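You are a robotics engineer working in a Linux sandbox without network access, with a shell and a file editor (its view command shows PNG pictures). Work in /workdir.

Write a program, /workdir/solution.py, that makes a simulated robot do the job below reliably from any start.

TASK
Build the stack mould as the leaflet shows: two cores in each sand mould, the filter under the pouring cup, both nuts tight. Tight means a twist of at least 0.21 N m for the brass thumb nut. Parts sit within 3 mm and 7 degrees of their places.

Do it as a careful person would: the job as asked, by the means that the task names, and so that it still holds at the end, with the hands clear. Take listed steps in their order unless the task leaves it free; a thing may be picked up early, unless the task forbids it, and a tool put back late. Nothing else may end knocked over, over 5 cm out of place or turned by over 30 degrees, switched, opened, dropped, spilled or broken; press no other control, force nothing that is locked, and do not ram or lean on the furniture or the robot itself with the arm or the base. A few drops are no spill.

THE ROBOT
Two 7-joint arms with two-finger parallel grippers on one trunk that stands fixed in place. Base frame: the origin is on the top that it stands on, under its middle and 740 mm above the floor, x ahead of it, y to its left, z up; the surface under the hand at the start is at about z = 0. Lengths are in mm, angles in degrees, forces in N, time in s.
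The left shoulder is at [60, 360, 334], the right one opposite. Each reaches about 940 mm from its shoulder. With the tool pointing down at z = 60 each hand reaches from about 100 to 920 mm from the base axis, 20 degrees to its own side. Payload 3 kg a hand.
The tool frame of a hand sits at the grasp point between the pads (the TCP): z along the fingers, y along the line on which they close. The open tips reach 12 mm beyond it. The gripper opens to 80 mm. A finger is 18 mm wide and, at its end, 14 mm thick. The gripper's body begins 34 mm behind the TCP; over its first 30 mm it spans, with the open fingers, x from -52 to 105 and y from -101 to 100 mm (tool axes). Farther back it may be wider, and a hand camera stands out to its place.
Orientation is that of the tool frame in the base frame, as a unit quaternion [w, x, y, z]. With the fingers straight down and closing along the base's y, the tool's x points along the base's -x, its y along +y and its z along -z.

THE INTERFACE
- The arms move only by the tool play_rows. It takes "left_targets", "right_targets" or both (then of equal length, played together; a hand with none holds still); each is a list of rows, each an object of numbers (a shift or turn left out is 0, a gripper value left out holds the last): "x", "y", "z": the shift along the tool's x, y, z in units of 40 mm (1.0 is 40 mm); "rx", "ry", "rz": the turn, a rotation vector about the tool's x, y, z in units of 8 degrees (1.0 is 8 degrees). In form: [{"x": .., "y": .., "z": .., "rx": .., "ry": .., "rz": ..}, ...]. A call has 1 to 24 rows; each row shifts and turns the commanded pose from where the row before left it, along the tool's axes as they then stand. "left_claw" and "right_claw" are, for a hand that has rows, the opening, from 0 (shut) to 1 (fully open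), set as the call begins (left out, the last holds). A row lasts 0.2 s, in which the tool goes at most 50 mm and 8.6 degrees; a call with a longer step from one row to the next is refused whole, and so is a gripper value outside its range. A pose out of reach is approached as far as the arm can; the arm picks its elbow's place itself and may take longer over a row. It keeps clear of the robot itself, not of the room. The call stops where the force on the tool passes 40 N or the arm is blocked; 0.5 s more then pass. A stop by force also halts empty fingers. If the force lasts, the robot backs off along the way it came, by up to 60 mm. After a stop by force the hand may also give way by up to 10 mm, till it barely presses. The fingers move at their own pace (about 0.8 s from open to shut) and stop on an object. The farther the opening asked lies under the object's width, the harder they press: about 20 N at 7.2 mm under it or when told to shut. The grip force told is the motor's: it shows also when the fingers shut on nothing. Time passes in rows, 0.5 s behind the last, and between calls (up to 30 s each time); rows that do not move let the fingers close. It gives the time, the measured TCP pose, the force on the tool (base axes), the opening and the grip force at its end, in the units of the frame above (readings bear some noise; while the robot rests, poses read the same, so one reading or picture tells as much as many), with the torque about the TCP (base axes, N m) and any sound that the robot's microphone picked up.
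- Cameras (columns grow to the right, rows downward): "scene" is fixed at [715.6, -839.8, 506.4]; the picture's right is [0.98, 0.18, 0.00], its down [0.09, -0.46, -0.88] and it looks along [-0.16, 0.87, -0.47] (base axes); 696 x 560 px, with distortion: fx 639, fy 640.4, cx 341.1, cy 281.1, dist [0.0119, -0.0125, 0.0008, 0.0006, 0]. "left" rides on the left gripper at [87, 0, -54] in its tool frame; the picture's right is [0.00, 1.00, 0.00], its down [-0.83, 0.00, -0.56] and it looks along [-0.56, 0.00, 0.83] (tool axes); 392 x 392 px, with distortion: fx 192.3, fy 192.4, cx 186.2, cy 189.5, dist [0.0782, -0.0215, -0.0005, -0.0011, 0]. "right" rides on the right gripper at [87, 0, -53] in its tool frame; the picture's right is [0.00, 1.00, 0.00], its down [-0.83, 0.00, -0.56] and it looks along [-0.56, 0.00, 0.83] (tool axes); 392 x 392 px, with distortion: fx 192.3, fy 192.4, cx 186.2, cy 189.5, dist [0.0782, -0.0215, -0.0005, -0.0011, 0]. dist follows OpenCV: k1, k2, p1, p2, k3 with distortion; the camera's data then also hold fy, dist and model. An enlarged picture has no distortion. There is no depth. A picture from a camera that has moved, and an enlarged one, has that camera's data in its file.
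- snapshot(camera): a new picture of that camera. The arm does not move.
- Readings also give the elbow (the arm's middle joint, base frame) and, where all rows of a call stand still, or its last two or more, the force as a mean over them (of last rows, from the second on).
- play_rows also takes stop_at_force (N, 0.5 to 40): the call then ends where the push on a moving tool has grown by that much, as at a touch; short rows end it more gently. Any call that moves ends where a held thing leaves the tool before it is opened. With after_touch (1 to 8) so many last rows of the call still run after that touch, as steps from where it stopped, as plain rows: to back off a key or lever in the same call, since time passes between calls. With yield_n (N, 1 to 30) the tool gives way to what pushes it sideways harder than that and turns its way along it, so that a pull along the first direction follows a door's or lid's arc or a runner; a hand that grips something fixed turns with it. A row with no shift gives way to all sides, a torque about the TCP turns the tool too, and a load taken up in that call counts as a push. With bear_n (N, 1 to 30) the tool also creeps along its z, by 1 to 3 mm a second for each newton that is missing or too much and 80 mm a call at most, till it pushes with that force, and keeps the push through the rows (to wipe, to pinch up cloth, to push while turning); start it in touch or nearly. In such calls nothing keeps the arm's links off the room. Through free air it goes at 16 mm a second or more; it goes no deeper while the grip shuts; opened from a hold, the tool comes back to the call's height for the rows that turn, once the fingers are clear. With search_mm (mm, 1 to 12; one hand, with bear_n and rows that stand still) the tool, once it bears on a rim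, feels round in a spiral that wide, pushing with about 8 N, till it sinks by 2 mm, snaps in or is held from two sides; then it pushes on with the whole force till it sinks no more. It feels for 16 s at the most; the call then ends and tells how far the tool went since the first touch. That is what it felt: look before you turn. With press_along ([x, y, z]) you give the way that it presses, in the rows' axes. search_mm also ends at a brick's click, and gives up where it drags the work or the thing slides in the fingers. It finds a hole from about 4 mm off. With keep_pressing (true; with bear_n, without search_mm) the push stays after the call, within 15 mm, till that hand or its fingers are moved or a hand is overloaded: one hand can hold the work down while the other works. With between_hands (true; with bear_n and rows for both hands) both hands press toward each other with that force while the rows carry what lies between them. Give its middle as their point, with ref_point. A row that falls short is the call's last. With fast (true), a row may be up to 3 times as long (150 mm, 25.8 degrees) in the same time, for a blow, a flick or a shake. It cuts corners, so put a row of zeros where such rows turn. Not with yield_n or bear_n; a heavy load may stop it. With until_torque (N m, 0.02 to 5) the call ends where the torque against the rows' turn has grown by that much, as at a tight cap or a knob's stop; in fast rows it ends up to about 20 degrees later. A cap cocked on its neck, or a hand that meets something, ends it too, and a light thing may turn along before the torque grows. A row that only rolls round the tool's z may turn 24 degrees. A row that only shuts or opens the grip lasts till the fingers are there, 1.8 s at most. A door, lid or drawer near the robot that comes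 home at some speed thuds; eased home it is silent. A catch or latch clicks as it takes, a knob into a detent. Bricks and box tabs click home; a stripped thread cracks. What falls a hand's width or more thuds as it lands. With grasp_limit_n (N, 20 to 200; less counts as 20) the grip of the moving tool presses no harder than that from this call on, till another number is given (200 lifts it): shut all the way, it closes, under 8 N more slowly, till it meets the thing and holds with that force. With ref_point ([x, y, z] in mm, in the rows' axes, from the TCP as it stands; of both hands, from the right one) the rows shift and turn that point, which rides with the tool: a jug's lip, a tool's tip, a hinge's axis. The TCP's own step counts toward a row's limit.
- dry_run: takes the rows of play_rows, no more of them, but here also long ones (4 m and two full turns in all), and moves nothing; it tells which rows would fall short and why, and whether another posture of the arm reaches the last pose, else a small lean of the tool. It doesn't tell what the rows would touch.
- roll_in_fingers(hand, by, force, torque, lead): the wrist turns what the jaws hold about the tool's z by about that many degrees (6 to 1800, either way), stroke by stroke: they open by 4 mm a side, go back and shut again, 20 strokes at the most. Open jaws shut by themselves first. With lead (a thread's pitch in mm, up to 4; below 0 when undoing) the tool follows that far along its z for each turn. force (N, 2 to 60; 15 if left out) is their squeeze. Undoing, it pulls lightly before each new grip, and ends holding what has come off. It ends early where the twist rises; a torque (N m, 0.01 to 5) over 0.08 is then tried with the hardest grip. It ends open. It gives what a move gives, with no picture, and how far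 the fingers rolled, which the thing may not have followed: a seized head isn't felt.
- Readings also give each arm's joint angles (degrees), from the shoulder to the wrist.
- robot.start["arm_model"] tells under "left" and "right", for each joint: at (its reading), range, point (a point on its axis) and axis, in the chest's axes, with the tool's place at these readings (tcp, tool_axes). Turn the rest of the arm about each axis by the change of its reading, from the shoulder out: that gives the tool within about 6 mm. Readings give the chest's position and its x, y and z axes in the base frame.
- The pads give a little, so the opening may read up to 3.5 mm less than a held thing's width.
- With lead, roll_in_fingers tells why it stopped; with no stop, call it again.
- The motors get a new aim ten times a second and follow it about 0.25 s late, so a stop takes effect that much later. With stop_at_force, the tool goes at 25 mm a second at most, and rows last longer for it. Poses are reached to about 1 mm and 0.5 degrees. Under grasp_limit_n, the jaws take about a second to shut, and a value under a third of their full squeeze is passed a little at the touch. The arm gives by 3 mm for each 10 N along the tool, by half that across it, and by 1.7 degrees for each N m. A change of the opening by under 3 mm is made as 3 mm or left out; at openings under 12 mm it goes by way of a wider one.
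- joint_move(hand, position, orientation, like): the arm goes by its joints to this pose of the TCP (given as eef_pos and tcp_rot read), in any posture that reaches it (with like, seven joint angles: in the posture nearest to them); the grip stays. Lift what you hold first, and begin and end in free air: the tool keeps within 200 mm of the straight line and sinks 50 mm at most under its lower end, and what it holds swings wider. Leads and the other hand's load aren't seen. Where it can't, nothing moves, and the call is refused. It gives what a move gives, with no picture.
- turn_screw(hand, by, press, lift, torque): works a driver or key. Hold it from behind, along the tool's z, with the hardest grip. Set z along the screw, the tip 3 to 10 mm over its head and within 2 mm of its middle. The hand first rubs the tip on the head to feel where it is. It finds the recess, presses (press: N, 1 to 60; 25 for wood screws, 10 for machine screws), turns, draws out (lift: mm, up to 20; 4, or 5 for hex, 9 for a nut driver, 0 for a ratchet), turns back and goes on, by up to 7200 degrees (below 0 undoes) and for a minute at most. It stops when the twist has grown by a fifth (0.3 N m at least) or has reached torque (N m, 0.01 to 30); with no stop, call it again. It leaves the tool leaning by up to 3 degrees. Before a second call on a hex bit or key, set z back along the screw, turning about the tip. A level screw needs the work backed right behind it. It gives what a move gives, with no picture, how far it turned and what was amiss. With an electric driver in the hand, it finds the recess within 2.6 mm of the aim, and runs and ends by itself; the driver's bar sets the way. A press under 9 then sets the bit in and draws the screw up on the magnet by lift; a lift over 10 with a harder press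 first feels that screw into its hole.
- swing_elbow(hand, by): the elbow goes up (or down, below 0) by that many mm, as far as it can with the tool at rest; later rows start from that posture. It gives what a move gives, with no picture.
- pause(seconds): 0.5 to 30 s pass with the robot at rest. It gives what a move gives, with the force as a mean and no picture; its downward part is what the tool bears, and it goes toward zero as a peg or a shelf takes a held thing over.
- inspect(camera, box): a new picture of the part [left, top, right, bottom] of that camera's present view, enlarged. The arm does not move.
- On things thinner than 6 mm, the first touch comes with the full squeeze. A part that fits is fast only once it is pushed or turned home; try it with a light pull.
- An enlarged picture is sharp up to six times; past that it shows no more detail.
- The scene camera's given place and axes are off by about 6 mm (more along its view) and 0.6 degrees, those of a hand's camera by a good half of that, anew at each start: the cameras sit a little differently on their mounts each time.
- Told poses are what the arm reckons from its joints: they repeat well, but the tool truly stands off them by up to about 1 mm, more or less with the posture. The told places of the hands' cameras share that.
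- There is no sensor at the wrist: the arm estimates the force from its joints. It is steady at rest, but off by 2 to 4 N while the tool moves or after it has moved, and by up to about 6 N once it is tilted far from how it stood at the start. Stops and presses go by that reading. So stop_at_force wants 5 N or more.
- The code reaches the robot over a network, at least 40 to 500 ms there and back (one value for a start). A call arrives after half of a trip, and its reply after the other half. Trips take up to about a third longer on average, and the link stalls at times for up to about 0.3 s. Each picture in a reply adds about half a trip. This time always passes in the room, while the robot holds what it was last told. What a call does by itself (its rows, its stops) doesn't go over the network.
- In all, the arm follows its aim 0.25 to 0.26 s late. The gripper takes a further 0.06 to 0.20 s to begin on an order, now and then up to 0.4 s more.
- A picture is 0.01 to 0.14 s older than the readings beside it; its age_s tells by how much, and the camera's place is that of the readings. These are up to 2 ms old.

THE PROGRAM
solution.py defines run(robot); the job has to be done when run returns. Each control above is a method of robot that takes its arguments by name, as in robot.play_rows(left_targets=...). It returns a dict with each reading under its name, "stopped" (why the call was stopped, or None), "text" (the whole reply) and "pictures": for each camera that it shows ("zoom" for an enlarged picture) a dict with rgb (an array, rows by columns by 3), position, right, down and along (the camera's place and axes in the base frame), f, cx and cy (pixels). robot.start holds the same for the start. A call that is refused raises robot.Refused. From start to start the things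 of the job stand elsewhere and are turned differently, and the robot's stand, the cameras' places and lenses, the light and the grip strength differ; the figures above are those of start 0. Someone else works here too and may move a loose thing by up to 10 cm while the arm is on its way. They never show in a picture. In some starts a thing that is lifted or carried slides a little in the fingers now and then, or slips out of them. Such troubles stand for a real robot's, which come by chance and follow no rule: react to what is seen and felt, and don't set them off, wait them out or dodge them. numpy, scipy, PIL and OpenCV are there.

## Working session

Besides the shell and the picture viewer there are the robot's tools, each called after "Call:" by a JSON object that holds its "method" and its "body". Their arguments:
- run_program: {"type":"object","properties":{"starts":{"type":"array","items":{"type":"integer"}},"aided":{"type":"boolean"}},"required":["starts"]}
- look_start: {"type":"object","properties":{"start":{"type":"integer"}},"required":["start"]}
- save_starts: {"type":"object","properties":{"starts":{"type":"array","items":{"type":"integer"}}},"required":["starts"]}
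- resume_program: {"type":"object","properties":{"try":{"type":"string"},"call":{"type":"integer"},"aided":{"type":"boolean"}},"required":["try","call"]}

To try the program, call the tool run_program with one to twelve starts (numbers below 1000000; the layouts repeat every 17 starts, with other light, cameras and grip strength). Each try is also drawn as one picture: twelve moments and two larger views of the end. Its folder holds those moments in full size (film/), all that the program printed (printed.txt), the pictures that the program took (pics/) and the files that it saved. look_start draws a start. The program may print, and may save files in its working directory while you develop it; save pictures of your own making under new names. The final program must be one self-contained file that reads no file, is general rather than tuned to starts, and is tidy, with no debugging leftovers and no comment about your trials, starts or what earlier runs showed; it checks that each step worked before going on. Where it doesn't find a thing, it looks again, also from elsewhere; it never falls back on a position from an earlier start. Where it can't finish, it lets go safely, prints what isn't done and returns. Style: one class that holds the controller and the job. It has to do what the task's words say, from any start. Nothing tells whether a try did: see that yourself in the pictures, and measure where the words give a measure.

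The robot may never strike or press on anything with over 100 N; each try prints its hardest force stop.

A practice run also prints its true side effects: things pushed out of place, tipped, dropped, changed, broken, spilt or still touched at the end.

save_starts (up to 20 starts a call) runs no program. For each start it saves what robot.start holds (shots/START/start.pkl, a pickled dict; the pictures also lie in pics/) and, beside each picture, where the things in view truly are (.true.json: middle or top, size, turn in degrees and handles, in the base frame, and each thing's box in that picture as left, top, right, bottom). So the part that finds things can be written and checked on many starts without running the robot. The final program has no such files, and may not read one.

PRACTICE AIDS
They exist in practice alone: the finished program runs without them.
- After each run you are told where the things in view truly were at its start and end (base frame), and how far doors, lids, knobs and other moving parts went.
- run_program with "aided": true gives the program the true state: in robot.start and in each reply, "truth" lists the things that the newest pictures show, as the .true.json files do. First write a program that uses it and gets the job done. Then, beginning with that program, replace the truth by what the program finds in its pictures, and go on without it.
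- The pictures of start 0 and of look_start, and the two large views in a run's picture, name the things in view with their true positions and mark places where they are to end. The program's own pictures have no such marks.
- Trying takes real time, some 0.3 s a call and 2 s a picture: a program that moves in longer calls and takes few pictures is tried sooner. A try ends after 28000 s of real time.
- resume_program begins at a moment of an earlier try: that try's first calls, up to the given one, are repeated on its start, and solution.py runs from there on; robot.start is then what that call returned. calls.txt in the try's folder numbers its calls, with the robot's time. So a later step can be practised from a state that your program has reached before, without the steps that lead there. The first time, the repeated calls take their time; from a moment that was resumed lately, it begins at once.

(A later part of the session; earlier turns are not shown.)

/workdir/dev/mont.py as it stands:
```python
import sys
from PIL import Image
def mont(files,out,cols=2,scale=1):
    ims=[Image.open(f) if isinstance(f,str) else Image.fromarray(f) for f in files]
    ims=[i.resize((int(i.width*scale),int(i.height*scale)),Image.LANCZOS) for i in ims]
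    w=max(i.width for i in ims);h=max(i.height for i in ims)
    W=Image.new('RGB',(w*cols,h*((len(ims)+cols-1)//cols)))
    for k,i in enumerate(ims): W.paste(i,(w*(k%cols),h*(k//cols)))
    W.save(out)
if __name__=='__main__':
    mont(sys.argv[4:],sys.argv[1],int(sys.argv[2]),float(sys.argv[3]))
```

```bash
cd /workdir; cat src/e_plan.py
```

```text
# -------------------------------------------------------------------------------------------- planning

SIDE = {'right': -1, 'left': 1}
SHOULDER = {hand: np.array([60, 360 * side, 334]) for hand, side in SIDE.items()}
UPPER_ARM, FOREARM, WRIST_BACK, WRIST_OFFSET = 327, 393, 207, 88
DOWN = frame(axes=np.diag([-1.0, 1, -1]))
MARGINS = (1, 3, 5, 7, 11, 17)

# How each kind is held: the width between the pads, their opening round it, and the squeeze. For round parts
# also how far down the finger tips may go in its place, the height of its waist, and how far it may lean and
# still settle upright.
GRIPS = {
    'mould': Record(width=12.4, opening=25, squeeze=200),
    'cover': Record(width=56, opening=70, squeeze=200),
    'plate': Record(width=56, opening=70, squeeze=200),
    'core': Record(width=16, opening=28, squeeze=20, floor=15.5, waist=16, lean=20),
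    'filter': Record(width=30, opening=43, squeeze=20, floor=8, waist=11, lean=35),
    'collar': Record(width=22, opening=34, squeeze=20, floor=2, waist=8, lean=35),
    'nut': Record(width=29, opening=42, squeeze=20, floor=3, waist=11, lean=30),
    'cup': Record(width=56, opening=70, squeeze=20, floor=38, waist=46, lean=15),
}


@lru_cache
def hand_points(opening):
    """Points on the faces of the fingers and on those of the rest of the hand, in the tool frame."""
    solid, fingers, body = hand_shape(opening), [], []
    for box in solid.boxes:
        group, step = (fingers, 4) if box[5] > -30 else (body, 8)
        group += product(*[np.linspace(a, b, int((b - a) / step) + 2) for a, b in box.reshape(3, 2)])
    (_, z0, z1, radius, _), = solid.cones
    body += [(radius * np.cos(a), radius * np.sin(a), z) for a in np.radians(range(0, 360, 10)) for z in np.arange(z1, z0, -12)]
    return [np.float32(points[distance(solid, points) > -0.5]) for points in (np.array(fingers), np.array(body))]


def skin(kind):
    """Points all over a part, in its own frame."""
    hull = np.vstack(SHAPES[kind].hulls)
    return np.float32(list(product(*[np.linspace(a, b, int((b - a) / 15) + 2) for a, b in zip(hull.min(axis=0), hull.max(axis=0))])))


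def yaw_of(hand, poses):
    """The tool's turn about the vertical, and how far that is from the middle of the wrist's range."""
    neutral = heading((poses[..., :3, 3] - SHOULDER[hand]).T) - 45 * SIDE[hand]
    twist = (heading(poses[..., :3, 1].T) - 90 - neutral + 180) % 360 - 180
    return neutral + twist, twist


def posture(hand, poses):
    """Points on the underside of the forearm for tool poses, and how hard each pose is for the arm (inf: too hard)."""
    along, shoulder = poses[:, :3, 2], SHOULDER[hand]
    back, elbow = poses[:, :3, 3] - WRIST_BACK * along, shoulder
    for _ in range(2):
        offset = unit(np.cross(along, np.cross(elbow - back, along)))
        wrist = back + WRIST_OFFSET * offset
        span, way = norm(wrist - shoulder, axis=1, keepdims=True), unit(wrist - shoulder)
        foot = np.clip((span ** 2 + UPPER_ARM ** 2 - FOREARM ** 2) / (2 * span), -UPPER_ARM, UPPER_ARM)
        elbow = shoulder + foot * way + np.sqrt(UPPER_ARM ** 2 - foot ** 2) * unit((0, 0, 1) - way * way[:, 2:])
    roll = np.degrees(np.arctan2(-(offset * poses[:, :3, 1]).sum(axis=1), (offset * poses[:, :3, 0]).sum(axis=1)))
    twist = np.maximum(np.abs(yaw_of(hand, poses)[1]), np.abs((180 - roll + 45 * SIDE[hand]) % 360 - 180))
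    near = norm((wrist - shoulder)[:, :2], axis=1)
    strain = (twist / 140) ** 4 + np.exp((span[:, 0] - 705) / 12) + np.exp((200 - near) / 35)
    strain[(twist > 150) | (span[:, 0] > 714) | (near < 130) | (poses[:, 1, 3] * SIDE[hand] < -250)] = np.inf
    bowl = 58 * np.array([axes[:, 2] for axes in axis_turns() if axes[2, 2] < 0.01])
    joints = [wrist - 40 * offset] + [wrist + k * unit(elbow - wrist) for k in (0, 70, 140, 210)]
    return np.concatenate([joint[:, None] + bowl for joint in joints], axis=1), strain


def widened(heights):
    """A map of heights, widened by each of the MARGINS."""
    maps = [heights]
    for radius in np.diff([0, *MARGINS]):
        maps.append(cv2.dilate(maps[-1], disc(int(radius))))
    return maps[1:]


def lack(heights, poses, points):
    """How far each pose has to rise for its points to be over a map of heights."""
    points = points @ np.float32(poses[:, :3, :3].transpose(0, 2, 1)) + np.float32(poses[:, None, :3, 3])
    return (height_at(heights, points) - points[..., 2]).max(axis=1)


def lift_needed(hand, poses, opening, room, level):
    """How far each tool pose has to rise to keep the margin of a level; the fingers may come nearer."""
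    fingers, body = hand_points(opening)
    forearm = posture(hand, poses)[0]
    arm = np.maximum(lack(room[level], poses, body), (height_at(room[max(level, 3)], forearm) - forearm[..., 2]).max(axis=1))
    return np.maximum(arm + MARGINS[level], lack(room[max(level - 1, 0)], poses, fingers) + 0.5)


def cost(hand, poses, opening, room):
    """How bad each tool pose is, by the arm's strain, the hand's slant and the room round it; inf rules it out."""
    slant, roll = np.degrees(np.arccos(np.clip(-poses[:, 2, 2], -1, 1))), np.abs(poses[:, 2, 1])
    costs = np.where((slant < 56) & (roll < 0.35), posture(hand, poses)[1] + (slant / 45) ** 2 + (roll / 0.2) ** 2, np.inf)
    live, margins = np.flatnonzero(np.isfinite(costs)), np.full(len(poses), 1e-9)
    for level in range(1, len(MARGINS)):
        if len(live):
            live = live[lift_needed(hand, poses[live], opening, room, level) <= 0]
            margins[live] = MARGINS[level]
    return np.where(margins > 1, costs + 12 / margins, np.inf)


def between(hand, start, goal, step, swing=8.0):
    """Tool poses from start to goal, at most step mm and swing degrees apart, turning the way the wrist allows."""
    yaws = [yaw_of(hand, pose)[0] for pose in (start, goal)]
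    first, last = [(spin(-yaw) @ pose)[:3, :3] for yaw, pose in zip(yaws, (start, goal))]
    tip, shift = Rotation.from_matrix(last @ first.T).as_rotvec(), goal[:3, 3] - start[:3, 3]
    count = 1 + int(max(norm(shift) / step, norm(np.degrees(tip) + [0, 0, yaws[1] - yaws[0]]) / swing))
    return [frame(start[:3, 3] + k * shift, spin(np.interp(k, (0, 1), yaws))[:3, :3] @ turn(k * tip) @ first)
            for k in np.arange(1, count + 1) / count]


def rows_through(poses):
    """The rows of play_rows that lead from the first pose through the others."""
    steps = [inv(a) @ b for a, b in zip(poses, poses[1:])]
    return [dict(zip(('x', 'y', 'z', 'rx', 'ry', 'rz'),
                     map(float, [*s[:3, 3] / 40, *np.degrees(Rotation.from_matrix(s[:3, :3]).as_rotvec()) / 8]))) for s in steps]


def pinch(height, tilt):
    """The tool's pose in a round part's frame, when the pads meet it at this height and lean by tilt."""
    return frame((0, 0, height)) @ pitch(tilt) @ DOWN @ frame((0, 0, -5))


def placing_grips(kind):
    """Tool poses in a part's frame with which it can be put in its place, each with a cost of its own."""
    if kind == 'mould':
        return [(frame((-37, y, 34)) @ pitch(12) @ DOWN, 0) for y in (-21.8, 21.8)]
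    if kind in LONG:
        height, offsets = (20, (0, 20, -20)) if kind == 'cover' else (13.5, (0, 25, -25, 50, -50, 62, -62))
        return [(frame((x, 0, height + 0.12 * abs(tilt))) @ pitch(tilt) @ DOWN, abs(x) / 40 + abs(tilt) / 30)
                for x, tilt in product(offsets, (-15, 0, 10, 20, 30))]
    tilts = np.radians([0] if kind == 'nut' else [-24, -16, -8, 0, 7, 14, 21, 28, 36, 45])
    return [(pinch(GRIPS[kind].floor + 7 * np.cos(a) + 9 * abs(np.sin(a)), np.degrees(a)), 0) for a in tilts]


def turned(pose, grip, kind):
    """The tool poses that a grip gives on a part, one for each way that the part can be turned and look the same."""
    return np.array([pose @ spin(yaw) @ grip for yaw in range(0, 360, 180 if kind in LONG else 10)])


def either_end(thing):
    """A part's pose and, if it may go either way up, the same pose reversed."""
    reverse = thing.pose @ frame((0, 0, HEIGHT[thing.kind])) @ pitch(180)
    return [thing.pose, reverse] if thing.kind in SYMMETRIC else [thing.pose]


def direct_plans(hand, thing, goal, room):
    """Ways to take a part straight to the goal, as (cost, hand, part's pose, tool's poses there and at the goal)."""
    opening = GRIPS[thing.kind].opening
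    for pose, (grip, extra) in product(either_end(thing), placing_grips(thing.kind)):
        picks, places = turned(pose, grip, thing.kind), turned(goal, grip, thing.kind)
        costs = cost(hand, picks, opening, room)[:, None] + extra
        if np.isfinite(costs).any():
            costs = costs + cost(hand, places, opening, room)
            costs += np.abs(yaw_of(hand, picks)[0][:, None] - yaw_of(hand, places)[0]) / 250
            for i, j in zip(*np.unravel_index(np.argsort(costs, axis=None)[:2], costs.shape)):
                if np.isfinite(costs[i, j]):
                    yield Record(cost=costs[i, j], hand=hand, pose=pose, pick=picks[i], place=places[j], final=True)


def free_spots(hand, near, room, past):
    """Some flat, free places on the bench within easy reach, near a given one."""
    low, high = cv2.erode(room[-1], np.ones((25, 25))), cv2.dilate(room[-1], np.ones((25, 25)))
    flat = (high == low) & (high <= BOARD_TOP) & (cv2.erode(room[0], np.ones((51, 51))) == high) & (past < -70)
    places = 40 * np.argwhere(flat[::40, ::40]) + MAP_CORNER
    out = norm(places - SHOULDER[hand][:2], axis=1)
    places = places[(out > 330) & (out < 680) & (places[:, 0] > 200) & (np.abs(places[:, 1] - SHOULDER[hand][1]) < 380)]
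    places = places[np.argsort(norm(places - near[:2], axis=1))][:24:3]
    return np.c_[places, height_at(high, places)]


def resting_poses(hand, kind, grip, places, room):
    """The best tool pose to set down a round part held with a grip on one of the places, with its cost.

    The part is to settle upright; failing that, it is laid on its side to be taken anew.
    """
    best = (np.inf, None)
    for tilt in [t for t in (0, 8, -8, 14, -14, 20, -20, 28, -28, 35, -35) if abs(t) <= GRIPS[kind].lean] + [90, -90]:
        lying = raised(pitch(tilt), -underside(part(kind, pitch(tilt))))
        if (lying @ grip)[2, 2] < -0.55:
            lying = raised(lying, np.clip(lack(np.zeros(MAP_SIZE, np.uint8), (lying @ grip)[None], hand_points(0)[0])[0] + 1, 0, 3))
            poses = np.array([frame(place) @ spin(yaw) @ lying @ grip for place in places for yaw in range(0, 360, 30)])
            costs = cost(hand, poses, GRIPS[kind].opening, room) + min(2.5 * (tilt / GRIPS[kind].lean) ** 2, 15)
            best = min(best, (costs.min(), poses[costs.argmin()]), key=lambda option: option[0])
    return best


def staging_plans(hand, thing, room, past):
    """Ways to move a round part that lies badly to a free place."""
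    kind, places = thing.kind, free_spots(hand, middle(thing), room, past)
    for pose, tilt in product(either_end(thing), range(-180, 180, 6)) if len(places) else ():
        picks = turned(pose, pinch(GRIPS[kind].waist, tilt), kind)
        picks = picks[(picks[:, 2, 2] < -0.55) & (np.abs(picks[:, 2, 1]) < 0.35)]
        if len(picks):
            lifts = np.clip(lack(room[2], picks, hand_points(GRIPS[kind].opening)[0]) + 1.2, 0, 6)
            picks[:, 2, 3] += lifts
            costs = cost(hand, picks, GRIPS[kind].opening, room) + lifts / 8
            if np.isfinite(costs.min()):
                pick = picks[costs.argmin()]
                extra, place = resting_poses(hand, kind, squared(inv(pose) @ pick), places, room)
                if np.isfinite(extra):
                    yield Record(cost=costs.min() + extra, hand=hand, pose=pose, pick=pick, place=place, final=False)


def squared(grip):
    """A grip on a round part, turned about the part's axis till the fingers close along the part's y."""
    return spin(90 - heading(grip[:3, 1])) @ grip
```

```bash
cd /workdir; cat src/f_job.py
```

```text
# ------------------------------------------------------------------------------------------------- job

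def leaflet():
    """The steps in their order, as (kind of part, its place along the line of the rods, height of its underside)."""
    steps, z = [], BASE_TOP
    for _ in range(4):
        steps += [('mould', 0, z)] + [('core', x, z + HEIGHT['mould'] - SEAT_DEPTH) for x in SEATS]
        z += HEIGHT['mould']
    top = z + HEIGHT['cover']
    steps += [('cover', 0, z), ('filter', 0, top - RECESS_DEPTH), ('plate', 0, top)]
    steps += [('collar', x, top + HEIGHT['plate']) for x in RODS]
    steps += [('nut', x, top + HEIGHT['plate'] + HEIGHT['collar']) for x in RODS] + [('cup', 0, top)]
    return [Record(kind=kind, x=x, z=z) for kind, x, z in steps]


STATIONS = {'right': ((230, -230), (540, -170)), 'left': ((420, 330), (630, 290))}
HOLDER = {'core': 'mould', 'filter': 'cover', 'cup': 'plate'}
NUT_PITCH, NUT_TORQUE = 1.25, 0.32


class Mishap(Exception):
    """A step went wrong in a way that another try may mend."""


class StackMouldBuilder:
    """Drives the robot and builds the stack mould."""

    def __init__(self, robot):
        self.robot, self.reply = robot, robot.start
        self.correction, self.cast = {hand: np.eye(4) for hand in SIDE}, {}
        self.mount = {hand: inv(self.tool(hand)) @ told_camera(robot.start['pictures'][hand]) for hand in SIDE}
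        self.wide = {hand: self.view_of(hand, robot.start['pictures'][hand]) for hand in SIDE}
        self.opening = {hand: 80 for hand in SIDE}
        self.bench, self.past = np.zeros(MAP_SIZE, np.float32), None
        self.steps, self.stack, self.loose, self.surveys = leaflet(), [], [], 0
        self.hand, self.held, self.room = 'right', None, widened(self.bench)

    # Moving

    def tool(self, hand=None):
        hand = hand or self.hand
        w, x, y, z = self.reply[f'{hand}_tcp_rot']
        return frame(self.reply[f'{hand}_eef_pos'], Rotation.from_quat([x, y, z, w]).as_matrix())

    def width(self):
        return self.reply[f'{self.hand}_grip_width']

    def play(self, poses, **options):
        """Leads the tool through poses; tells whether it was stopped by a touch that the options ask for."""
        rows = rows_through([self.tool(), *poses])
        for k in range(0, len(rows), 24):
            self.reply = self.robot.play_rows(**{f'{self.hand}_targets': rows[k:k + 24],
                                                 f'{self.hand}_claw': 0 if self.held else self.opening[self.hand] / 80}, **options)
            if self.held and self.width() < GRIPS[self.held.kind].width - 5:
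                kind, self.held = self.held.kind, None
                raise Mishap(f'the {kind} is not in the fingers')
            if self.reply['stopped'] and not options:
                raise Mishap(self.reply['stopped'])
            if self.reply['stopped']:
                return True
        return False

    def move(self, goal, step=25, rest=0, **options):
        return self.play(between(self.hand, self.tool(), goal, step) + [goal] * rest, **options)

    def lower(self, goal, step=2.5, force=7):
        """Feels its way to the goal; tells whether it touched something."""
        return self.move(goal, step, stop_at_force=force)

    def route(self, hand, start, goal, opening):
        """Tool poses that lead from start to goal over all that stands between them."""
        way = np.array([start, *between(hand, start, goal, 36)])
        lifts = lift_needed(hand, way, opening, self.room, len(MARGINS) - 1)
        lifts = np.maximum(lifts, lack(self.room[-1], way, hand_points(opening)[0]) + 15)
        if self.held:
            lifts = np.maximum(lifts, lack(self.room[-1], way, carry(self.held.pose, skin(self.held.kind))) + 15)
        if lifts.max() <= 0:
            return list(way[1:])
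        heights, k = ndimage.maximum_filter1d(way[:, 2, 3] + np.maximum(lifts + 5, 0), 3), np.arange(len(way))
        way[:, 2, 3] = (heights - 30 * np.abs(k - k[:, None])).max(axis=1)
        return [*between(hand, start, way[0], 30), *way[1:], way[-1], *between(hand, way[-1], goal, 12 if lifts[-1] > 0 else 30)]

    def travel(self, goal, opening=None):
        """Takes the working hand to the goal through free air, and lets it come to rest."""
        self.opening[self.hand] = opening or self.opening[self.hand]
        self.play(self.route(self.hand, self.tool(), goal, self.opening[self.hand]) + [goal])

    def use(self, hand):
        """Makes a hand the working one; the other one waits at its own side."""
        if hand != self.hand:
            self.park()
        self.hand = hand

    def park(self):
        self.travel(frame((400, 470 * SIDE[self.hand], 330)) @ DOWN)

    def reachable(self, hand, poses):
        """Whether the arm can go through these tool poses."""
        poses = [self.tool(hand), *poses]
        way = [pose for a, b in zip(poses, poses[1:]) for pose in between(hand, a, b, 1000, 100)]
        try:
            return 'every row is in reach' in self.robot.dry_run(**{f'{hand}_targets': rows_through(poses[:1] + way)})['text']
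        except self.robot.Refused:
            return False

    def update_room(self, without=None):
        self.room = widened(draw_heights(self.bench, self.others(without)))

    def others(self, thing):
        return [t for t in self.stack + self.loose if t is not thing]

    # Looking

    def view_of(self, hand, picture):
        tool = told_camera(picture) @ inv(self.mount[hand])
        view = Record(image=cv2.GaussianBlur(np.float32(picture['rgb']), (0, 0), 0.9), f=picture['f'], tool=tool,
                      centre=np.array([picture['cx'], picture['cy']]), mount=self.mount[hand], correction=self.correction[hand],
                      gripper=Record(solid=hand_shape(self.reply[f'{hand}_grip_width']), pose=tool), screens=[])
        if hand in self.cast:
            view.labels = label(view, self.cast[hand])
        return view

    def zoom(self, centre, half):
        """An enlarged view of a square of the working hand's picture."""
        size = len(self.wide[self.hand].image) - 1
        half = np.clip(half, size / 12, size / 2)
        centre = np.clip(centre, half, size - half)
        box = [float(v) for v in (*centre - half, *centre + half)]
        view = self.view_of(self.hand, self.robot.inspect(camera=self.hand, box=box)['pictures']['zoom'])
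        if self.held:
            view.screens = [part(self.held.kind, view.tool @ self.held.pose)]
        return view

    def look(self, points, border=12):
        """A view of some points with a border of so many mm round them."""
        wide = Record(**{**vars(self.wide[self.hand]), 'tool': self.tool()})
        pixels, depth = project(wide, points)
        pixels = np.clip(pixels, 0, len(wide.image))
        return self.zoom((pixels.min(axis=0) + pixels.max(axis=0)) / 2,
                         np.ptp(pixels, axis=0).max() / 2 + border * wide.f / np.median(depth) + 4)

    def viewpoints(self, point, away, count, variety):
        """Tool poses from which the camera sees a point from well-spread directions.

        With a variety above 0 the hand is also turned differently for each; below 0 it is turned little.
        """
        mount, poses, rays = self.mount[self.hand], [], []
        neutral = yaw_of(self.hand, frame(point))
        for twist, tilt, slant, bearing in product(range(-120, 121, 40), (5, 25, 45), (8, 38), range(0, 360, 45)):
            axes, ray = spin(neutral[0] - neutral[1] + twist) @ pitch(tilt) @ DOWN, (spin(bearing) @ pitch(slant))[:3, 2]
            sight = -ray @ (axes @ mount)[:3, :3]
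            line = point + np.arange(20, away, 4)[:, None] * ray
            if abs(sight[0]) < 0.6 * sight[2] and -0.7 * sight[2] < sight[1] < 0.25 * sight[2] \
                    and (height_at(self.room[2], line) < line[:, 2]).all():
                poses.append(frame(point + away * ray - (axes @ mount)[:3, 3]) @ axes)
                rays.append(ray)
        poses, rays = np.reshape(poses, (-1, 4, 4)), np.reshape(rays, (-1, 3))
        costs = cost(self.hand, poses, 80, self.room)

        def unlike(pose):
            return np.degrees(Rotation.from_matrix(poses[:, :3, :3] @ pose[:3, :3].T).magnitude())

        chosen, spread = [], rays[:, 2] * -30 + min(variety, 0) * unlike(self.tool())
        while len(chosen) < count and np.isfinite(costs).any():
            best = np.argmax(spread - 5 * costs)
            costs[best] = np.inf
            if self.reachable(self.hand, [poses[best]]):
                apart = np.degrees(np.arccos(np.clip(rays @ rays[best], -1, 1))) + variety * unlike(poses[best])
                spread = np.minimum(spread, apart) if chosen else apart
                chosen.append(poses[best])
        return sorted(chosen, key=lambda pose: yaw_of(self.hand, pose)[0]) if variety > 0 else chosen

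    def views_round(self, thing, count=3, variety=-0.2):
        """Close views of a thing from several sides, by the nearer hand."""
        point, views = middle(thing), []
        self.use('left' if point[1] > 60 else 'right')
        self.update_room(thing)
        poses = self.viewpoints(point, 215 if thing.kind in LONG else 170, count, variety)
        self.update_room()
        for pose in poses:
            self.travel(pose, 80)
            views.append(self.look(corners(thing), 10 if thing.kind in LONG else 25))
        return views

    def study(self, thing):
        """Measures a thing from close by, whichever way it lies; tells whether it is there."""
        views, others = self.views_round(thing), self.others(thing)
        if len(views) < 2:
            return False
        if thing.kind in LONG:
            fit(thing, views, (3, 3, 10, 10, 10, 4), 12, others)
            thing.score = np.mean(fit(thing, views, (5, 5, 3, 3, 3, 3), 4, others))
        else:
            kinds = SYMMETRIC if thing.kind in SYMMETRIC else (thing.kind,)
            for _ in range(2):
                place = middle(thing)
                vars(thing).update(vars(identify(kinds, place, views, self.bench, others, 0.75)))
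                if norm(middle(thing) - place) < 4:
                    break
        thing.studied = True
        return thing.score > 0.5

    def calibrate(self, hand):
        """Finds how a hand's camera sits on its mount, from views all round a mould."""
        slabs = [t for t in self.loose if t.kind in ('mould', 'cover') and (middle(t)[1] > 60) == (hand == 'left')]
        if not slabs:
            raise Mishap(f'no mould in sight of the {hand} hand')
        slab = min(slabs, key=lambda t: norm(middle(t)[:2] - (500, 280 * SIDE[hand])) + 150 * (t.kind == 'cover'))
        views = self.views_round(slab, 4, 1)
        fit(slab, views, (3, 3, 5, 5, 5, 5), 13, self.others(slab), calibrate=True)
        if np.mean(fit(slab, views, (3, 3, 3, 3, 3, 3), 3, self.others(slab), calibrate=True)) < 0.5:
            self.correction[hand][:] = np.eye(4)
            raise Mishap(f'the {hand} camera does not measure the mould')

    def overview(self, hand):
        """Views of a hand's side of the bench from high up, from new places each time."""
        self.use(hand)
        stations, axes = [], pitch(19) @ DOWN
        shift = min(self.surveys, 1) * 60 * np.array([np.cos(2.4 * self.surveys), np.sin(2.4 * self.surveys)])
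        for place in STATIONS[hand]:
            camera = (place[0] + min(shift[0], 0), place[1] + shift[1], 520)
            self.travel(frame(camera - (axes @ self.mount[hand])[:3, 3]) @ axes, 80)
            size = len(self.wide[hand].image)
            stations.append([self.zoom(size * np.array(spot), 0.174 * size) for spot in product((0, 0.5, 1), (0, 0.48))])
        if hand not in self.cast:
            self.cast[hand] = colour_cast(sum(stations, []))
        for view in sum(stations, []):
            view.labels = label(view, self.cast[hand])
        return stations

    def missing(self):
        """The kinds of which fewer are known, and well seen, than the steps to come need."""
        need, have = [step.kind for step in self.steps], [t.kind for t in self.loose if t.studied or sure(t)]
        return [kind for kind in GRIPS if have.count(kind) < need.count(kind)]

    def survey(self):
        """Finds all parts that are not yet in their places, and the first time what else stands on the bench."""
        stations = self.overview(self.hand) + self.overview('left' if self.hand == 'right' else 'right')
        self.surveys += 1
        if self.past is None:
            past = past_table(stations)
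            self.loose = find_long_parts(stations, past < 12, [])
            self.bench = bench_heights(stations, past, self.loose)
            for hand in sorted(SIDE, key=lambda hand: hand != self.hand):
                self.calibrate(hand)
            self.past = past_table(stations)
        known = self.stack if len(self.stack) > 1 else []
        self.loose = find_long_parts(stations, self.past < 12, known)
        if not known:
            self.stack = sorted((t for t in self.loose if t.kind == 'base'), key=lambda t: -t.score)[:1]
            self.loose = [t for t in self.loose if t.kind != 'base']
            self.bench = bench_heights(stations, self.past, self.stack + self.loose)
        self.loose += find_round_parts(stations, self.past < 12, self.bench, self.stack + self.loose)
        for thing in sorted((t for t in self.loose if not sure(t)), key=lambda t: -t.score):
            alike = SYMMETRIC if thing.kind in SYMMETRIC else (thing.kind,)
            if not set(alike) & set(self.missing()) or not self.study(thing) or not vacant(middle(thing), self.others(thing)):
                self.loose = [t for t in self.loose if t is not thing]
        self.update_room()

    # Picking

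    def plan(self, things, goal):
        """The best way that the arms can go to bring one of the things to the goal, or else nearer to that."""
        for staging in (False, True):
            for thing in things:
                self.update_room(thing)
                if not staging:
                    plans = [plan for hand in SIDE for plan in direct_plans(hand, thing, goal, self.room)]
                else:
                    plans = [plan for hand in SIDE if thing.kind not in LONG for plan in staging_plans(hand, thing, self.room, self.past)]
                for plan in sorted(plans, key=lambda plan: plan.cost)[:12]:
                    above = [raised(pose, max(240 - pose[2, 3], 50)) for pose in (plan.pick, plan.place)]
                    if self.reachable(plan.hand, [above[0], plan.pick, above[0], above[1], plan.place]):
                        thing.pose, plan.thing = plan.pose, thing
                        return plan
        return None

    def confirm(self, thing, views):
        """Measures a thing anew where it is believed to be; tells whether it is there."""
        others = self.others(thing)
        if thing.kind in LONG:
            found = part(thing.kind, thing.pose)
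            found.score = np.mean(fit(found, views, (3, 3, 3, 4, 4, 2), 5, others))
        elif lean(thing.pose) < 0.1:
            found = identify((thing.kind,), middle(thing), views, self.bench, others, -1)
        else:
            found = part(thing.kind, thing.pose)
            found.score = np.mean(fit(found, views, (3, 3, 3, 2, 2, 1), 2.5, others))
        if found.score > 0.45:
            thing.pose = found.pose
        return found.score > 0.45

    def pick(self, plan):
        """Measures the plan's thing on the way down and takes it; tells whether it was there."""
        thing, hold, views = plan.thing, GRIPS[plan.thing.kind], []
        grip = inv(thing.pose) @ plan.pick
        clear = corners(thing)[:, 2].max() - carry(plan.pick, hand_points(hold.opening)[0])[:, 2].min() + 8
        self.use(plan.hand)
        self.update_room()
        self.travel(raised(plan.pick, clear + 45), hold.opening)
        views.append(self.look(corners(thing), 15))
        if not self.confirm(thing, views):
            return False
        self.move(raised(thing.pose @ grip, clear), 15, 1)
        views.append(self.look(corners(thing)))
        if not self.confirm(thing, views):
            return False
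        pick = thing.pose @ grip
        if self.lower(raised(pick, 0.6 * clear), 4) or self.lower(pick, 3) and self.tool()[2, 3] > pick[2, 3] + 2.5:
            self.move(raised(self.tool(), 40))
            return False
        self.loose = [t for t in self.loose if t is not thing]
        self.update_room()
        self.held = part(thing.kind, inv(grip))
        self.held.origin = thing.pose
        self.play([self.tool()], grasp_limit_n=hold.squeeze)
        if self.width() > hold.width + 2.5:
            self.release(hold.opening)
            raise Mishap(f'the {thing.kind} sits wrongly in the fingers')
        self.held.pose[[0, 2], 3] = (inv(self.tool()) @ thing.pose)[[0, 2], 3]
        self.move(raised(self.tool(), 16), 8)
        return True

    def measure_held(self, view):
        """Finds how the held part sits in the fingers; returns the angle by which it has turned there."""
        seen = Record(**{**vars(view), 'tool': np.eye(4), 'screens': [], 'gripper': Record(solid=view.gripper.solid, pose=np.eye(4))})
        held, long = self.held, self.held.kind in LONG
        tries = [part(held.kind, held.pose)]
        tries[0].score = fit(tries[0], [seen], (1, 4, 1, 2, 0.6, 2) if long else (0.5, 3, 0.5, 1.2, 0.3, 1.2), 4)[0]
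        if tries[0].score < 0.6:
            for tilt, slide in product((-20, -13, -6, 0, 6, 13, 20), (0, 5)):
                tries.append(part(held.kind, frame((0, 0, slide + 5)) @ pitch(tilt) @ frame((0, 0, -5)) @ held.pose))
                tries[-1].score = fit(tries[-1], [seen], (1, 5, 1, 4, 0.6, 4), 5)[0] - 0.08
        best = max(tries, key=lambda t: t.score)
        if best.score < 0.35:
            raise Mishap(f'the {held.kind} is not seen in the fingers')
        change, held.pose = np.degrees(np.arccos(np.clip(best.pose[:3, 2] @ held.pose[:3, 2], -1, 1))), best.pose
        return change

    def held_corners(self):
        return carry(self.tool(), corners(self.held))

    def release(self, opening, lift=35):
        """Opens the fingers and draws the hand up; returns the part as it was left."""
        thing, self.held, self.opening[self.hand] = part(self.held.kind, self.tool() @ self.held.pose), None, opening
        self.play([self.tool()])
        self.move(raised(self.tool(), lift), 12, 1)
        return thing

    def set_down(self, place):
        """Puts the held part on the bench, about where a tool pose leaves it."""
        self.travel(raised(place, 30))
        self.measure_held(self.look(self.held_corners()))
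        kind = self.held.kind
        ground = height_at(self.bench, carry(place, middle(self.held)))
        gap = 0 if kind in LONG else underside(part(kind, place @ self.held.pose)) - ground
        if not self.lower(raised(place, 5 - gap), 5):
            self.lower(raised(place, -1.5 - gap), 1.5, 5)
        thing = self.release(GRIPS[kind].opening)
        if kind not in LONG and lean(thing.pose) < 60:
            thing.pose = frame((*middle(thing)[:2], ground))
        self.loose.append(thing)
        self.update_room()
        return thing

    def put_back(self):
        """Frees the hand: a long part goes back where it was, a round one to a free place."""
        held = self.held
        if held.kind in LONG:
            return self.set_down(held.origin @ inv(held.pose))
        places = free_spots(self.hand, self.tool()[:3, 3], self.room, self.past)
        price, place = resting_poses(self.hand, held.kind, squared(inv(held.pose)), places, self.room) if len(places) else (np.inf, None)
        return self.set_down(place if np.isfinite(price) else held.origin @ inv(held.pose))

    # Placing

    def holder(self, step):
        """The part that a step's part is set into, or else the base."""
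        return [t for t in self.stack if t.kind == HOLDER.get(step.kind, 'base')][-1]

    def goal(self, step):
        holder = self.holder(step).pose
        return frame((*carry(holder, (step.x, 0, 0))[:2], holder[2, 3] + step.z - self.holder(step).level)) @ spin(heading(holder[:3, 0]))

    def aimed(self, step, place):
        """The tool pose, turned about like place, that brings the held part to the step's goal."""
        goal, held = self.goal(step), self.held
        if held.kind in LONG:
            return min((goal @ spin(yaw) @ inv(held.pose) for yaw in (0, 180)), key=lambda p: norm(p[:3, :3] - place[:3, :3]))
        axis = (place @ held.pose)[:3, 2]
        upright = frame(axes=turn(np.cross(axis, (0, 0, 1)) * (lean(place @ held.pose) > 3))) @ place
        return frame(goal[:3, 3] - (upright @ held.pose)[:3, 3]) @ upright

    def spy(self, step, hover):
        """A tool pose near hover from which the camera looks steeply down on the tips of the rods that a step needs."""
        tips = carry(self.stack[0].pose, [(x + dx, dy, ROD_TOP + dz) for x in ([step.x] if step.x else RODS)
                                          for dx, dy, dz in ((-8, 0, 1), (8, 0, 1), (0, -8, -8), (0, 8, -8))])
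        flat, options = spin(yaw_of(self.hand, hover)[0])[:3, :3], []
        for shift in product((-40, 0, 40, 70), (-100, -75, -50, -25, 0, 25, 50, 75, 100), (10, 40)):
            pose = frame(flat @ shift) @ hover
            wide = Record(**{**vars(self.wide[self.hand]), 'tool': pose})
            eye, size = camera_of(wide)[:3, 3], len(wide.image)
            screens = [Record(solid=hand_shape(self.width()), pose=pose), part(step.kind, pose @ self.held.pose)]
            seen = unobstructed(tips, eye, screens) & (np.abs(project(wide, tips)[0] - size / 2) < 0.44 * size).all(axis=1)
            options.append((np.mean(seen * (1 + unit(eye - tips)[:, 2])) - norm(shift) / 600, pose))
        options.sort(key=lambda option: -option[0])
        return next((pose for _, pose in options[:15] if np.isfinite(posture(self.hand, pose[None])[1][0])), hover)

    def measure_holder(self, step, views):
        """Measures anew what a step's part is to be set on."""
        holder = self.holder(step)
        found = part('tips' if holder.kind == 'base' else holder.kind, holder.pose)
        slack = (0, 0, 0, 4, 4, 1) if found.kind == 'tips' and step.x else (0, 0, 2, 4, 4, 1)
        support = fit(found, views, slack, 5, [t for t in self.stack[1:] if t is not holder])
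        if support.max() < 0.45:
            raise Mishap(f'the {holder.kind} is not where it was')
        holder.pose = found.pose

    def hover(self, step, place, entry):
        """Brings the held part over its goal, measuring both; returns the tool pose that it needs there."""
        on_rods = step.kind not in HOLDER
        target = self.aimed(step, place)
        if on_rods:
            self.travel(self.spy(step, raised(target, entry + 14)))
            marks = carry(self.stack[0].pose, [(x, 0, z) for x in ([step.x] if step.x else RODS) for z in (ROD_TOP - 20, ROD_TOP)])
        else:
            over = lift_needed(self.hand, target[None], self.opening[self.hand], self.room, len(MARGINS) - 1)[0] + 5
            self.travel(raised(target, max(over, entry + 50)))
            marks = corners(self.holder(step))
        views = [self.look(marks)]
        self.measure_holder(step, views)
        if on_rods:
            self.move(raised(self.aimed(step, place), entry + 14), 20, 1)
        else:
            self.move(raised(self.aimed(step, place), max(over, entry + 50)))
            self.move(raised(self.aimed(step, place), entry + 14), 12, 1)
        views.append(self.look(np.vstack([self.held_corners(), marks if step.kind not in LONG else marks[:0]])))
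        self.measure_held(views[-1])
        if step.kind not in LONG:
            self.measure_holder(step, views[0 if on_rods else 1:])
        target = self.aimed(step, place)
        if lift_needed(self.hand, target[None], self.opening[self.hand], self.room, 0)[0] > 2:
            raise Mishap(f'the {step.kind} has turned too far in the fingers')
        self.move(raised(target, entry + 8), 4)
        self.move(raised(target, entry + 3.5), 4)
        return target

    def insert(self, step, place):
        """Lowers the held part into its place and tells whether it got there; if not, it is lifted clear again."""
        entry = {'core': SEAT_DEPTH - 8, 'filter': RECESS_DEPTH, 'cup': HEIGHT['filter'] - RECESS_DEPTH}.get(step.kind, ROD_TOP - step.z)
        target = self.hover(step, place, entry)
        if step.kind == 'nut':
            return self.screw_down(step, target, entry)
        touched = self.lower(raised(target, max(entry - 9, -1.5)), 1.8, 6)
        if step.kind in LONG and not touched:
            touched = self.measure_held(self.look(self.held_corners())) > 2
        if entry > 9 and not touched:
            touched = self.lower(raised(target, min(4, entry - 9)), 8, 10) or self.lower(raised(target, -2.5), 1.5, 6)
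        if self.tool()[2, 3] < target[2, 3] + 2.2:
            return True
        self.move(raised(self.tool(), target[2, 3] + entry + 14 - self.tool()[2, 3]), 10)
        return False

    def screw_down(self, step, target, entry):
        raise NotImplementedError

    def seated(self, step, thing):
        """Whether a part that was just let go is seen in its place."""
        goal = self.goal(step)
        thing.pose = goal if thing.kind not in LONG else min((goal @ spin(yaw) for yaw in (0, 180)), key=lambda p: norm(p - thing.pose))
        if fit(thing, [self.look(corners(thing))], (1, 1, 1, 1, 1, 1), 2.5, self.stack)[0] < 0.5 and not self.study(thing):
            return False
        return thing.kind == step.kind and norm(middle(thing) - carry(goal, (0, 0, HEIGHT[step.kind] / 2))) < 2.5 \
            and min(lean(thing.pose), 180 - lean(thing.pose) if step.kind in SYMMETRIC else 180) < 5

    def attempt(self, step):
        """One go at a step; tells whether its part is in its place after it."""
        goal = self.goal(step)
        things = sorted((t for t in self.loose if t.kind == step.kind), key=lambda t: norm(middle(t) - goal[:3, 3]))
        plan = self.plan(things, goal)
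        if plan is None:
            raise Mishap(f'no {step.kind} is found that can be gripped')
        if not self.pick(plan):
            if not self.study(plan.thing):
                raise Mishap(f'the {step.kind} is not where it was')
            return False
        if not plan.final:
            self.set_down(plan.place)
            return False
        if not any(self.insert(step, plan.place) for _ in range(3)):
            self.put_back()
            return False
        thing = self.release(GRIPS[step.kind].opening) if self.held else part('nut', goal)
        if not self.seated(step, thing):
            if thing.score <= 0.5:
                raise Mishap(f'the {step.kind} is not in its place')
            self.loose.append(thing)
            return False
        thing.pose, thing.level = frame(thing.pose[:3, 3]) @ spin(heading(thing.pose[:3, 0])), step.z
        self.stack.append(thing)
        self.update_room()
        return True

    def build(self):
        """Does the steps in their order; after a mishap it frees the hand, looks round again and goes on."""
        tries, lost = 0, True
        while self.steps and tries < 8:
            tries += 1
            try:
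                if self.held:
                    self.put_back()
                if lost:
                    self.survey()
                    if not self.stack:
                        raise Mishap('the base is not found')
                    self.stack[0].level, lost = 0, False
                if self.attempt(self.steps[0]):
                    self.steps, tries = self.steps[1:], 0
            except (Mishap, self.robot.Refused) as mishap:
                print(f'Trying again: {mishap}')
                lost = True
        self.park()
        print('Not done: ' + ', '.join(step.kind for step in self.steps) if self.steps else 'The stack mould is built.')


def run(robot):
    StackMouldBuilder(robot).build()
```

```bash
cd /workdir; cat dev/trailer.py dev/mk.py dev/x1.py dev/vis.py dev/show.py; ls runs; ls runs/019_start37
```

```text
# ======================= development trailer =======================
import pickle, time, zlib, base64, traceback, copy
np.set_printoptions(suppress=True, precision=2, linewidth=200)
LOG, VIEWS, STATES = [], [], {}
B = StackMouldBuilder
def _d(t): return f"{t.kind} {middle(t).round(1)} yaw {heading(t.pose[:3,0]):.1f} lean {lean(t.pose):.1f} s{t.score:.2f}"
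def _p(h,p): return f"{p[:3,3].round(1)} tw {yaw_of(h,p)[1]:.0f} tilt {np.degrees(np.arcsin(p[2,0])):.0f} roll {np.degrees(np.arcsin(p[2,1])):.0f}"
class Proxy:
    def __init__(s, r, n=0): s.r=r; s.n=n; s.start=r.start; s.Refused=r.Refused; s.t=r.start.get('t',0); s.truth=[]
    def __getattr__(s, k):
        f=getattr(s.r,k)
        def g(**a):
            s.n+=1; out=f(**a); s.t=out.get('t',s.t)
            if k=='inspect': s.pic=out['pictures']['zoom']
            if out.get('truth'): s.truth=out['truth']
            if k in ('roll_in_fingers',) or (k=='dry_run' and 'every row is in reach' not in out['text']): print('     ',k,out['text'][:330].replace('\n',' '))
            return out
        return g
def wrap(name, after=None, before=None):
    f=getattr(B,name)
    def g(self,*a,**k):
        pre=before(self,*a,**k) if before else None
        try: out=f(self,*a,**k)
        except Mishap as e:
            print(f'   !{name}: {e}'); raise
        if after: after(self,out,pre,*a,**k)
        return out
    setattr(B,name,g)
def a_play(s,out,pre,poses,**o):
    h=s.hand; e=s.tool()[:3,3]-poses[-1][:3,3]; r=np.degrees(Rotation.from_matrix(s.tool()[:3,:3]@poses[-1][:3,:3].T).magnitude())
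    print(f"      #{s.robot.n} t{s.robot.t:.0f} {h[0]} n{len(poses)} {s.tool()[:3,3].round(1)} e{e.round(1)} r{r:.1f} F{np.round(s.reply[h+'_contact_force'])} w{s.width()} g{s.reply[h+'_gripper_force']}",(s.reply['stopped'] or '')[:60], s.reply.get('sound') or '')
wrap('play',a_play)
def a_zoom(s,v,pre,*a):
    v.id=len(VIEWS)
    VIEWS.append(dict(png=cv2.imencode('.png',s.robot.pic['rgb'])[1],f=v.f,tool=v.tool,centre=v.centre,mount=v.mount,correction=v.correction.copy(),width=s.width(),hand=s.hand,cast=s.cast.get(s.hand),held=copy.deepcopy(s.held and (s.held.kind,s.held.pose)),truth=s.robot.truth,n=s.robot.n))
wrap('zoom',a_zoom)
_fit=fit; LAST=[None]
def fit(thing,views,slack,span,others=(),calibrate=False):
    p0=thing.pose.copy(); out=_fit(thing,views,slack,span,others,calibrate); LAST[0]=out
    LOG.append((thing.kind,[getattr(v,'id',None) for v in views],p0,thing.pose.copy(),out,[(t.kind,t.pose) for t in others],bool(len(views) and np.allclose(views[0].tool,np.eye(4)))))
    return out
def tru(s,t):
    T=[x for x in s.robot.truth if t.kind in x['name'] or (t.kind=='tips' and 'base' in x['name'])]
    if not T: return ''
    x=min(T,key=lambda x:norm(middle(t)-x['centre'])); return f"| true {x['centre']} {x['yaw']} {x['tilt']}"
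wrap('confirm',lambda s,o,pre,t,v:print(f'   confirm v{v[-1].id} {o}',_d(t),'moved',(middle(t)-pre).round(1),'sup',LAST[0].round(2),tru(s,t)),lambda s,t,v:middle(t))
wrap('study',lambda s,o,pre,t:print(f'   study v{len(VIEWS)-1} {o}',pre,'->',_d(t),tru(s,t)),lambda s,t:_d(t))
def a_held(s,o,pre,v):
    w=part(s.held.kind,v.tool@s.held.pose); print(f'   held v{v.id} turn {o:.1f} shift',(middle(s.held)-pre).round(2),'sup',LAST[0].round(2),_d(w),tru(s,w))
wrap('measure_held',a_held,lambda s,v:middle(s.held))
wrap('measure_holder',lambda s,o,pre,st,v:print(f'   holder v{v[-1].id}',_d(s.holder(st)),'moved',(middle(s.holder(st))-pre).round(2),'sup',LAST[0].round(2),tru(s,s.holder(st))),lambda s,st,v:middle(s.holder(st)))
wrap('seated',lambda s,o,pre,st,t:print(f'   seated v{len(VIEWS)-1} {o}',_d(t),'off',(t.pose[:3,3]-s.goal(st)[:3,3]).round(1),'sup',LAST[0].round(2),tru(s,t)))
wrap('insert',lambda s,o,pre,st,p:print(f'   insert {o}'))
wrap('plan',lambda s,p,pre,*a:print('  PLAN',p and f"{_d(p.thing)} {p.hand} final {p.final} c{p.cost:.1f} {_p(p.hand,p.pick)} -> {_p(p.hand,p.place)}"))
wrap('calibrate',lambda s,o,pre,h:print('   calib',h,s.correction[h][:3,3].round(2),np.degrees(Rotation.from_matrix(s.correction[h][:3,:3]).as_rotvec()).round(2),LAST[0].round(2)))
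def a_survey(s,o,pre):
    for t in s.stack+s.loose: print('    ',_d(t))
    print('  SURVEY missing',s.missing(),'t',s.robot.t)
wrap('survey',a_survey)
def snapshot(s,tag):
    d={k:v for k,v in vars(s).items() if k not in('robot','reply','room') and not callable(v)}
    d=copy.deepcopy(d)
    for v in d['wide'].values(): v.image=np.zeros(v.image.shape,np.uint8)
    if d['past'] is not None: d['past']=np.clip(d['past'],-120,120).astype(np.int8)
    d['bench']=d['bench'].astype(np.int16)
    STATES[s.robot.n]=(tag,zlib.compress(pickle.dumps(d),1))
T0=time.time()
def b_attempt(s,st):
    print(f'STEP {21-len(s.steps)} {st.kind} {st.x} call {s.robot.n} t {s.robot.t:.0f} real {time.time()-T0:.0f}'); snapshot(s,st.kind)
wrap('attempt',None,b_attempt)
def restore(robot,n,blob):
    s=B.__new__(B); vars(s).update(pickle.loads(zlib.decompress(base64.b64decode(blob))))
    s.robot,s.reply=Proxy(robot,n),robot.start; s.bench=np.float32(s.bench); s.past=np.float32(s.past)
    for t in s.stack+s.loose: t.solid=SHAPES[t.kind]
    s.update_room()
    first=[True]; old=s.survey
    def survey():
        if first: first.pop()
        else: old()
    s.survey=survey
    return s
def run(robot):
    s=restore(robot,*RESUME) if RESUME else B(Proxy(robot))
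    try: experiment(s)
    except BaseException: print(traceback.format_exc()[-900:])
    print('END t',s.robot.t,'real',round(time.time()-T0))
    pickle.dump((VIEWS,LOG),open('views.pkl','wb')); pickle.dump(STATES,open('states.pkl','wb'))
def experiment(s): s.build()
RESUME=None
"""mk.py [final] | [exp=file] [resume=RUNDIR:CALL]"""
import sys,glob,pickle,base64
a=dict(x.split('=',1) if '=' in x else (x,1) for x in sys.argv[1:])
s=''.join(open(f).read() for f in sorted(glob.glob('/workdir/src/[a-z]_*.py')))
if 'final' not in a:
    s+=open('/workdir/dev/trailer.py').read()
    if 'exp' in a: s+=open(a['exp']).read()
    if 'resume' in a:
        d,n=a['resume'].split(':'); S=pickle.load(open(f'/workdir/runs/{d}/states.pkl','rb'))
        s+=f"\nRESUME=({int(n)},{base64.b64encode(S[int(n)][1])!r})\n"
open('/workdir/solution.py','w').write(s); compile(s,'solution.py','exec'); print(len(s.splitlines()),'lines')
def experiment(s):
    s.steps=s.steps[:4]
    s.missing=lambda:[]
    s.build()
import sys,glob,pickle,json,time
sys.path.insert(0,'/workdir/dev')
from mont import mont
for f in sorted(glob.glob('/workdir/src/[a-z]_*.py')): exec(compile(open(f).read(),f,'exec'))
def q2R(q): return Rotation.from_quat([q[1],q[2],q[3],q[0]]).as_matrix()
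def mkview(e,h=None,corr=None):
    p=e['pic'];l=e['last']
    if h is None: h=min(('left','right'),key=lambda h:np.linalg.norm(np.array(l[h+'_eef_pos'])-p['position']))
    tool=frame(l[h+'_eef_pos'],q2R(l[h+'_tcp_rot']))
    told=frame(p['position'],np.c_[p['right'],p['down'],p['along']])
    return Record(hand=h,rgb=p['rgb'],image=cv2.GaussianBlur(np.float32(p['rgb']),(0,0),0.9),tool=tool,mount=np.linalg.inv(tool)@told,correction=np.eye(4) if corr is None else corr[h],f=p['f'],centre=np.array([p['cx'],p['cy']]),
        gripper=Record(solid=hand_shape(l[h+'_grip_width']),pose=tool),screens=[],tag=e['tag'])
def thing(kind,pose): return part(kind,pose)
def draw(view,things,scale=2,others=()):
    im=cv2.resize(view.rgb,None,fx=scale,fy=scale,interpolation=cv2.INTER_CUBIC)
    for t in things:
        e=find_edges(t,view,others,1.)
        if e is None: continue
        s=(e.strength*np.exp(-0.5*(e.where/np.maximum(0.2*e.scale,0.7)[:,None])**2)).sum(1)
        for u,k in zip(e.pixels,s): cv2.circle(im,tuple(np.int32(((u+0.5)*scale-0.5)*16)),16,(0,255,0) if k>0.4 else (255,0,0),-1,cv2.LINE_AA,4)
    return im
def desc(t):
    return f"{t.kind} {middle(t).round(2)} yaw {heading(t.pose[:3,0]):.2f} lean {lean(t.pose):.2f}"
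def survey(s): return pickle.load(open(glob.glob(f'/workdir/runs/01[23]_start{s}')[0]+'/log.pkl','rb'))
KIND={'mould stack base':'base','sand mould':'mould','white core':'core','brown cover mould':'cover','foam filter':'filter','blue clamp plate':'plate','spacer collar':'collar'}
def truth(s):
    T={}
    for c in ['scene','left','right']:
        for t in json.load(open(f'/workdir/shots/{s%17}/pics/000_{c}.true.json'))['things']: T[tuple(t['centre'])]=t
    return list(T.values())
PAL=np.array([(0,0,0),(40,130,100),(120,85,60),(110,110,130),(255,255,255),(230,210,120),(150,40,50),(60,90,230),(200,160,0),(255,100,0),(0,0,90)],np.uint8)
def stations(s):
    L=survey(s)
    S=[[mkview(e,st[:-1]) for e in L if e['tag'].startswith(st+'_')] for st in ('right0','right1','left0','left1')]
    T=[t for t in truth(s) if KIND.get(t['name']) in ('mould','cover','plate') and t['tilt']==0]
    for A in (S[:2],S[2:]):
        c=colour_cast(A[0]+A[1]); corr=np.eye(4)
        for v in A[0]+A[1]: v.labels=label(v,c); v.labels*=1-silhouette(v.gripper,v); v.correction=corr
        for t in sorted(T,key=lambda t:np.linalg.norm(camera_of(A[0][0])[:2,3]+[100,0]-t['centre'][:2]))[:1]:
            m=part(KIND[t['name']],frame(np.array(t['centre'])-[0,0,t['size'][2]/2])@spin(t['yaw']))
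            fit(m,showing(m,A[0]+A[1]),(0,0,0.3,0.3,0.3,0),9,calibrate=True)
    return S
def load(run):
    V,L=pickle.load(open(glob.glob(f'/workdir/runs/{run}*')[0]+'/views.pkl','rb'))
    def view(i,corr=None,intool=False):
        d=V[i]; rgb=cv2.imdecode(d['png'],1)
        v=Record(rgb=rgb,image=cv2.GaussianBlur(np.float32(rgb),(0,0),0.9),f=d['f'],tool=d['tool'],centre=d['centre'],mount=d['mount'],correction=d['correction'].copy() if corr is None else corr,
            gripper=Record(solid=hand_shape(d['width']),pose=d['tool']),screens=[part(d['held'][0],d['tool']@d['held'][1])] if d['held'] else [],id=i,truth=d['truth'],hand=d['hand'])
        if d['cast'] is not None: v.labels=label(v,d['cast'])
        if intool: v.tool=np.eye(4); v.screens=[]; v.gripper=Record(solid=v.gripper.solid,pose=np.eye(4))
        return v
    return view,L,V
"""show.py RUN ids... : last fit(s) drawn on each view"""
exec(open('/workdir/dev/vis.py').read())
view,L,V=load(sys.argv[1]); ims=[]
for i in sys.argv[2:]:
    raw=i.endswith('r'); i=int(i.rstrip('r')); v=view(i); last={}
    for l in L:
        if i in l[1]: last[(l[0],l[6])]=l
    T=[(part(k,(v.tool if it else np.eye(4))@l[3]),[part(*o) for o in l[5]],it) for (k,it),l in last.items()] if not raw else []
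    im=cv2.resize(v.rgb,None,fx=1.25,fy=1.25,interpolation=cv2.INTER_CUBIC)
    for t,oth,it in T:
        w=view(i)
        if it: w.screens=[]
        e=find_edges(t,w,oth,1.)
        if e is None: continue
        s=(e.strength*np.exp(-0.5*(e.where/np.maximum(0.26*e.scale,0.7)[:,None])**2)).sum(1)
        for u,k in zip(e.pixels,s): cv2.circle(im,tuple(np.int32(((u+0.5)*1.25-0.5)*16)),16,(0,255,0) if k>0.4 else (255,0,0),-1,cv2.LINE_AA,4)
    cv2.putText(im,str(i),(5,22),0,0.7,(255,255,0),2); ims.append(im)
mont(ims,'/tmp/m.png',min(4,len(ims)),1)
002_start2
003_start7
004_start0
005_start7
006_start2
007_start2
008_start7
009_start7
010_start7
011_start7
012_start17
012_start18
012_start19
012_start20
012_start21
012_start22
012_start23
012_start24
012_start25
013_start26
013_start27
013_start28
013_start29
013_start30
013_start31
013_start32
013_start33
014_start7
015_start21
016_start30
017_start37
018_start37
019_start37
calls.txt
film
film.png
pics
printed.txt
solution.py
states.pkl
views.pkl
```

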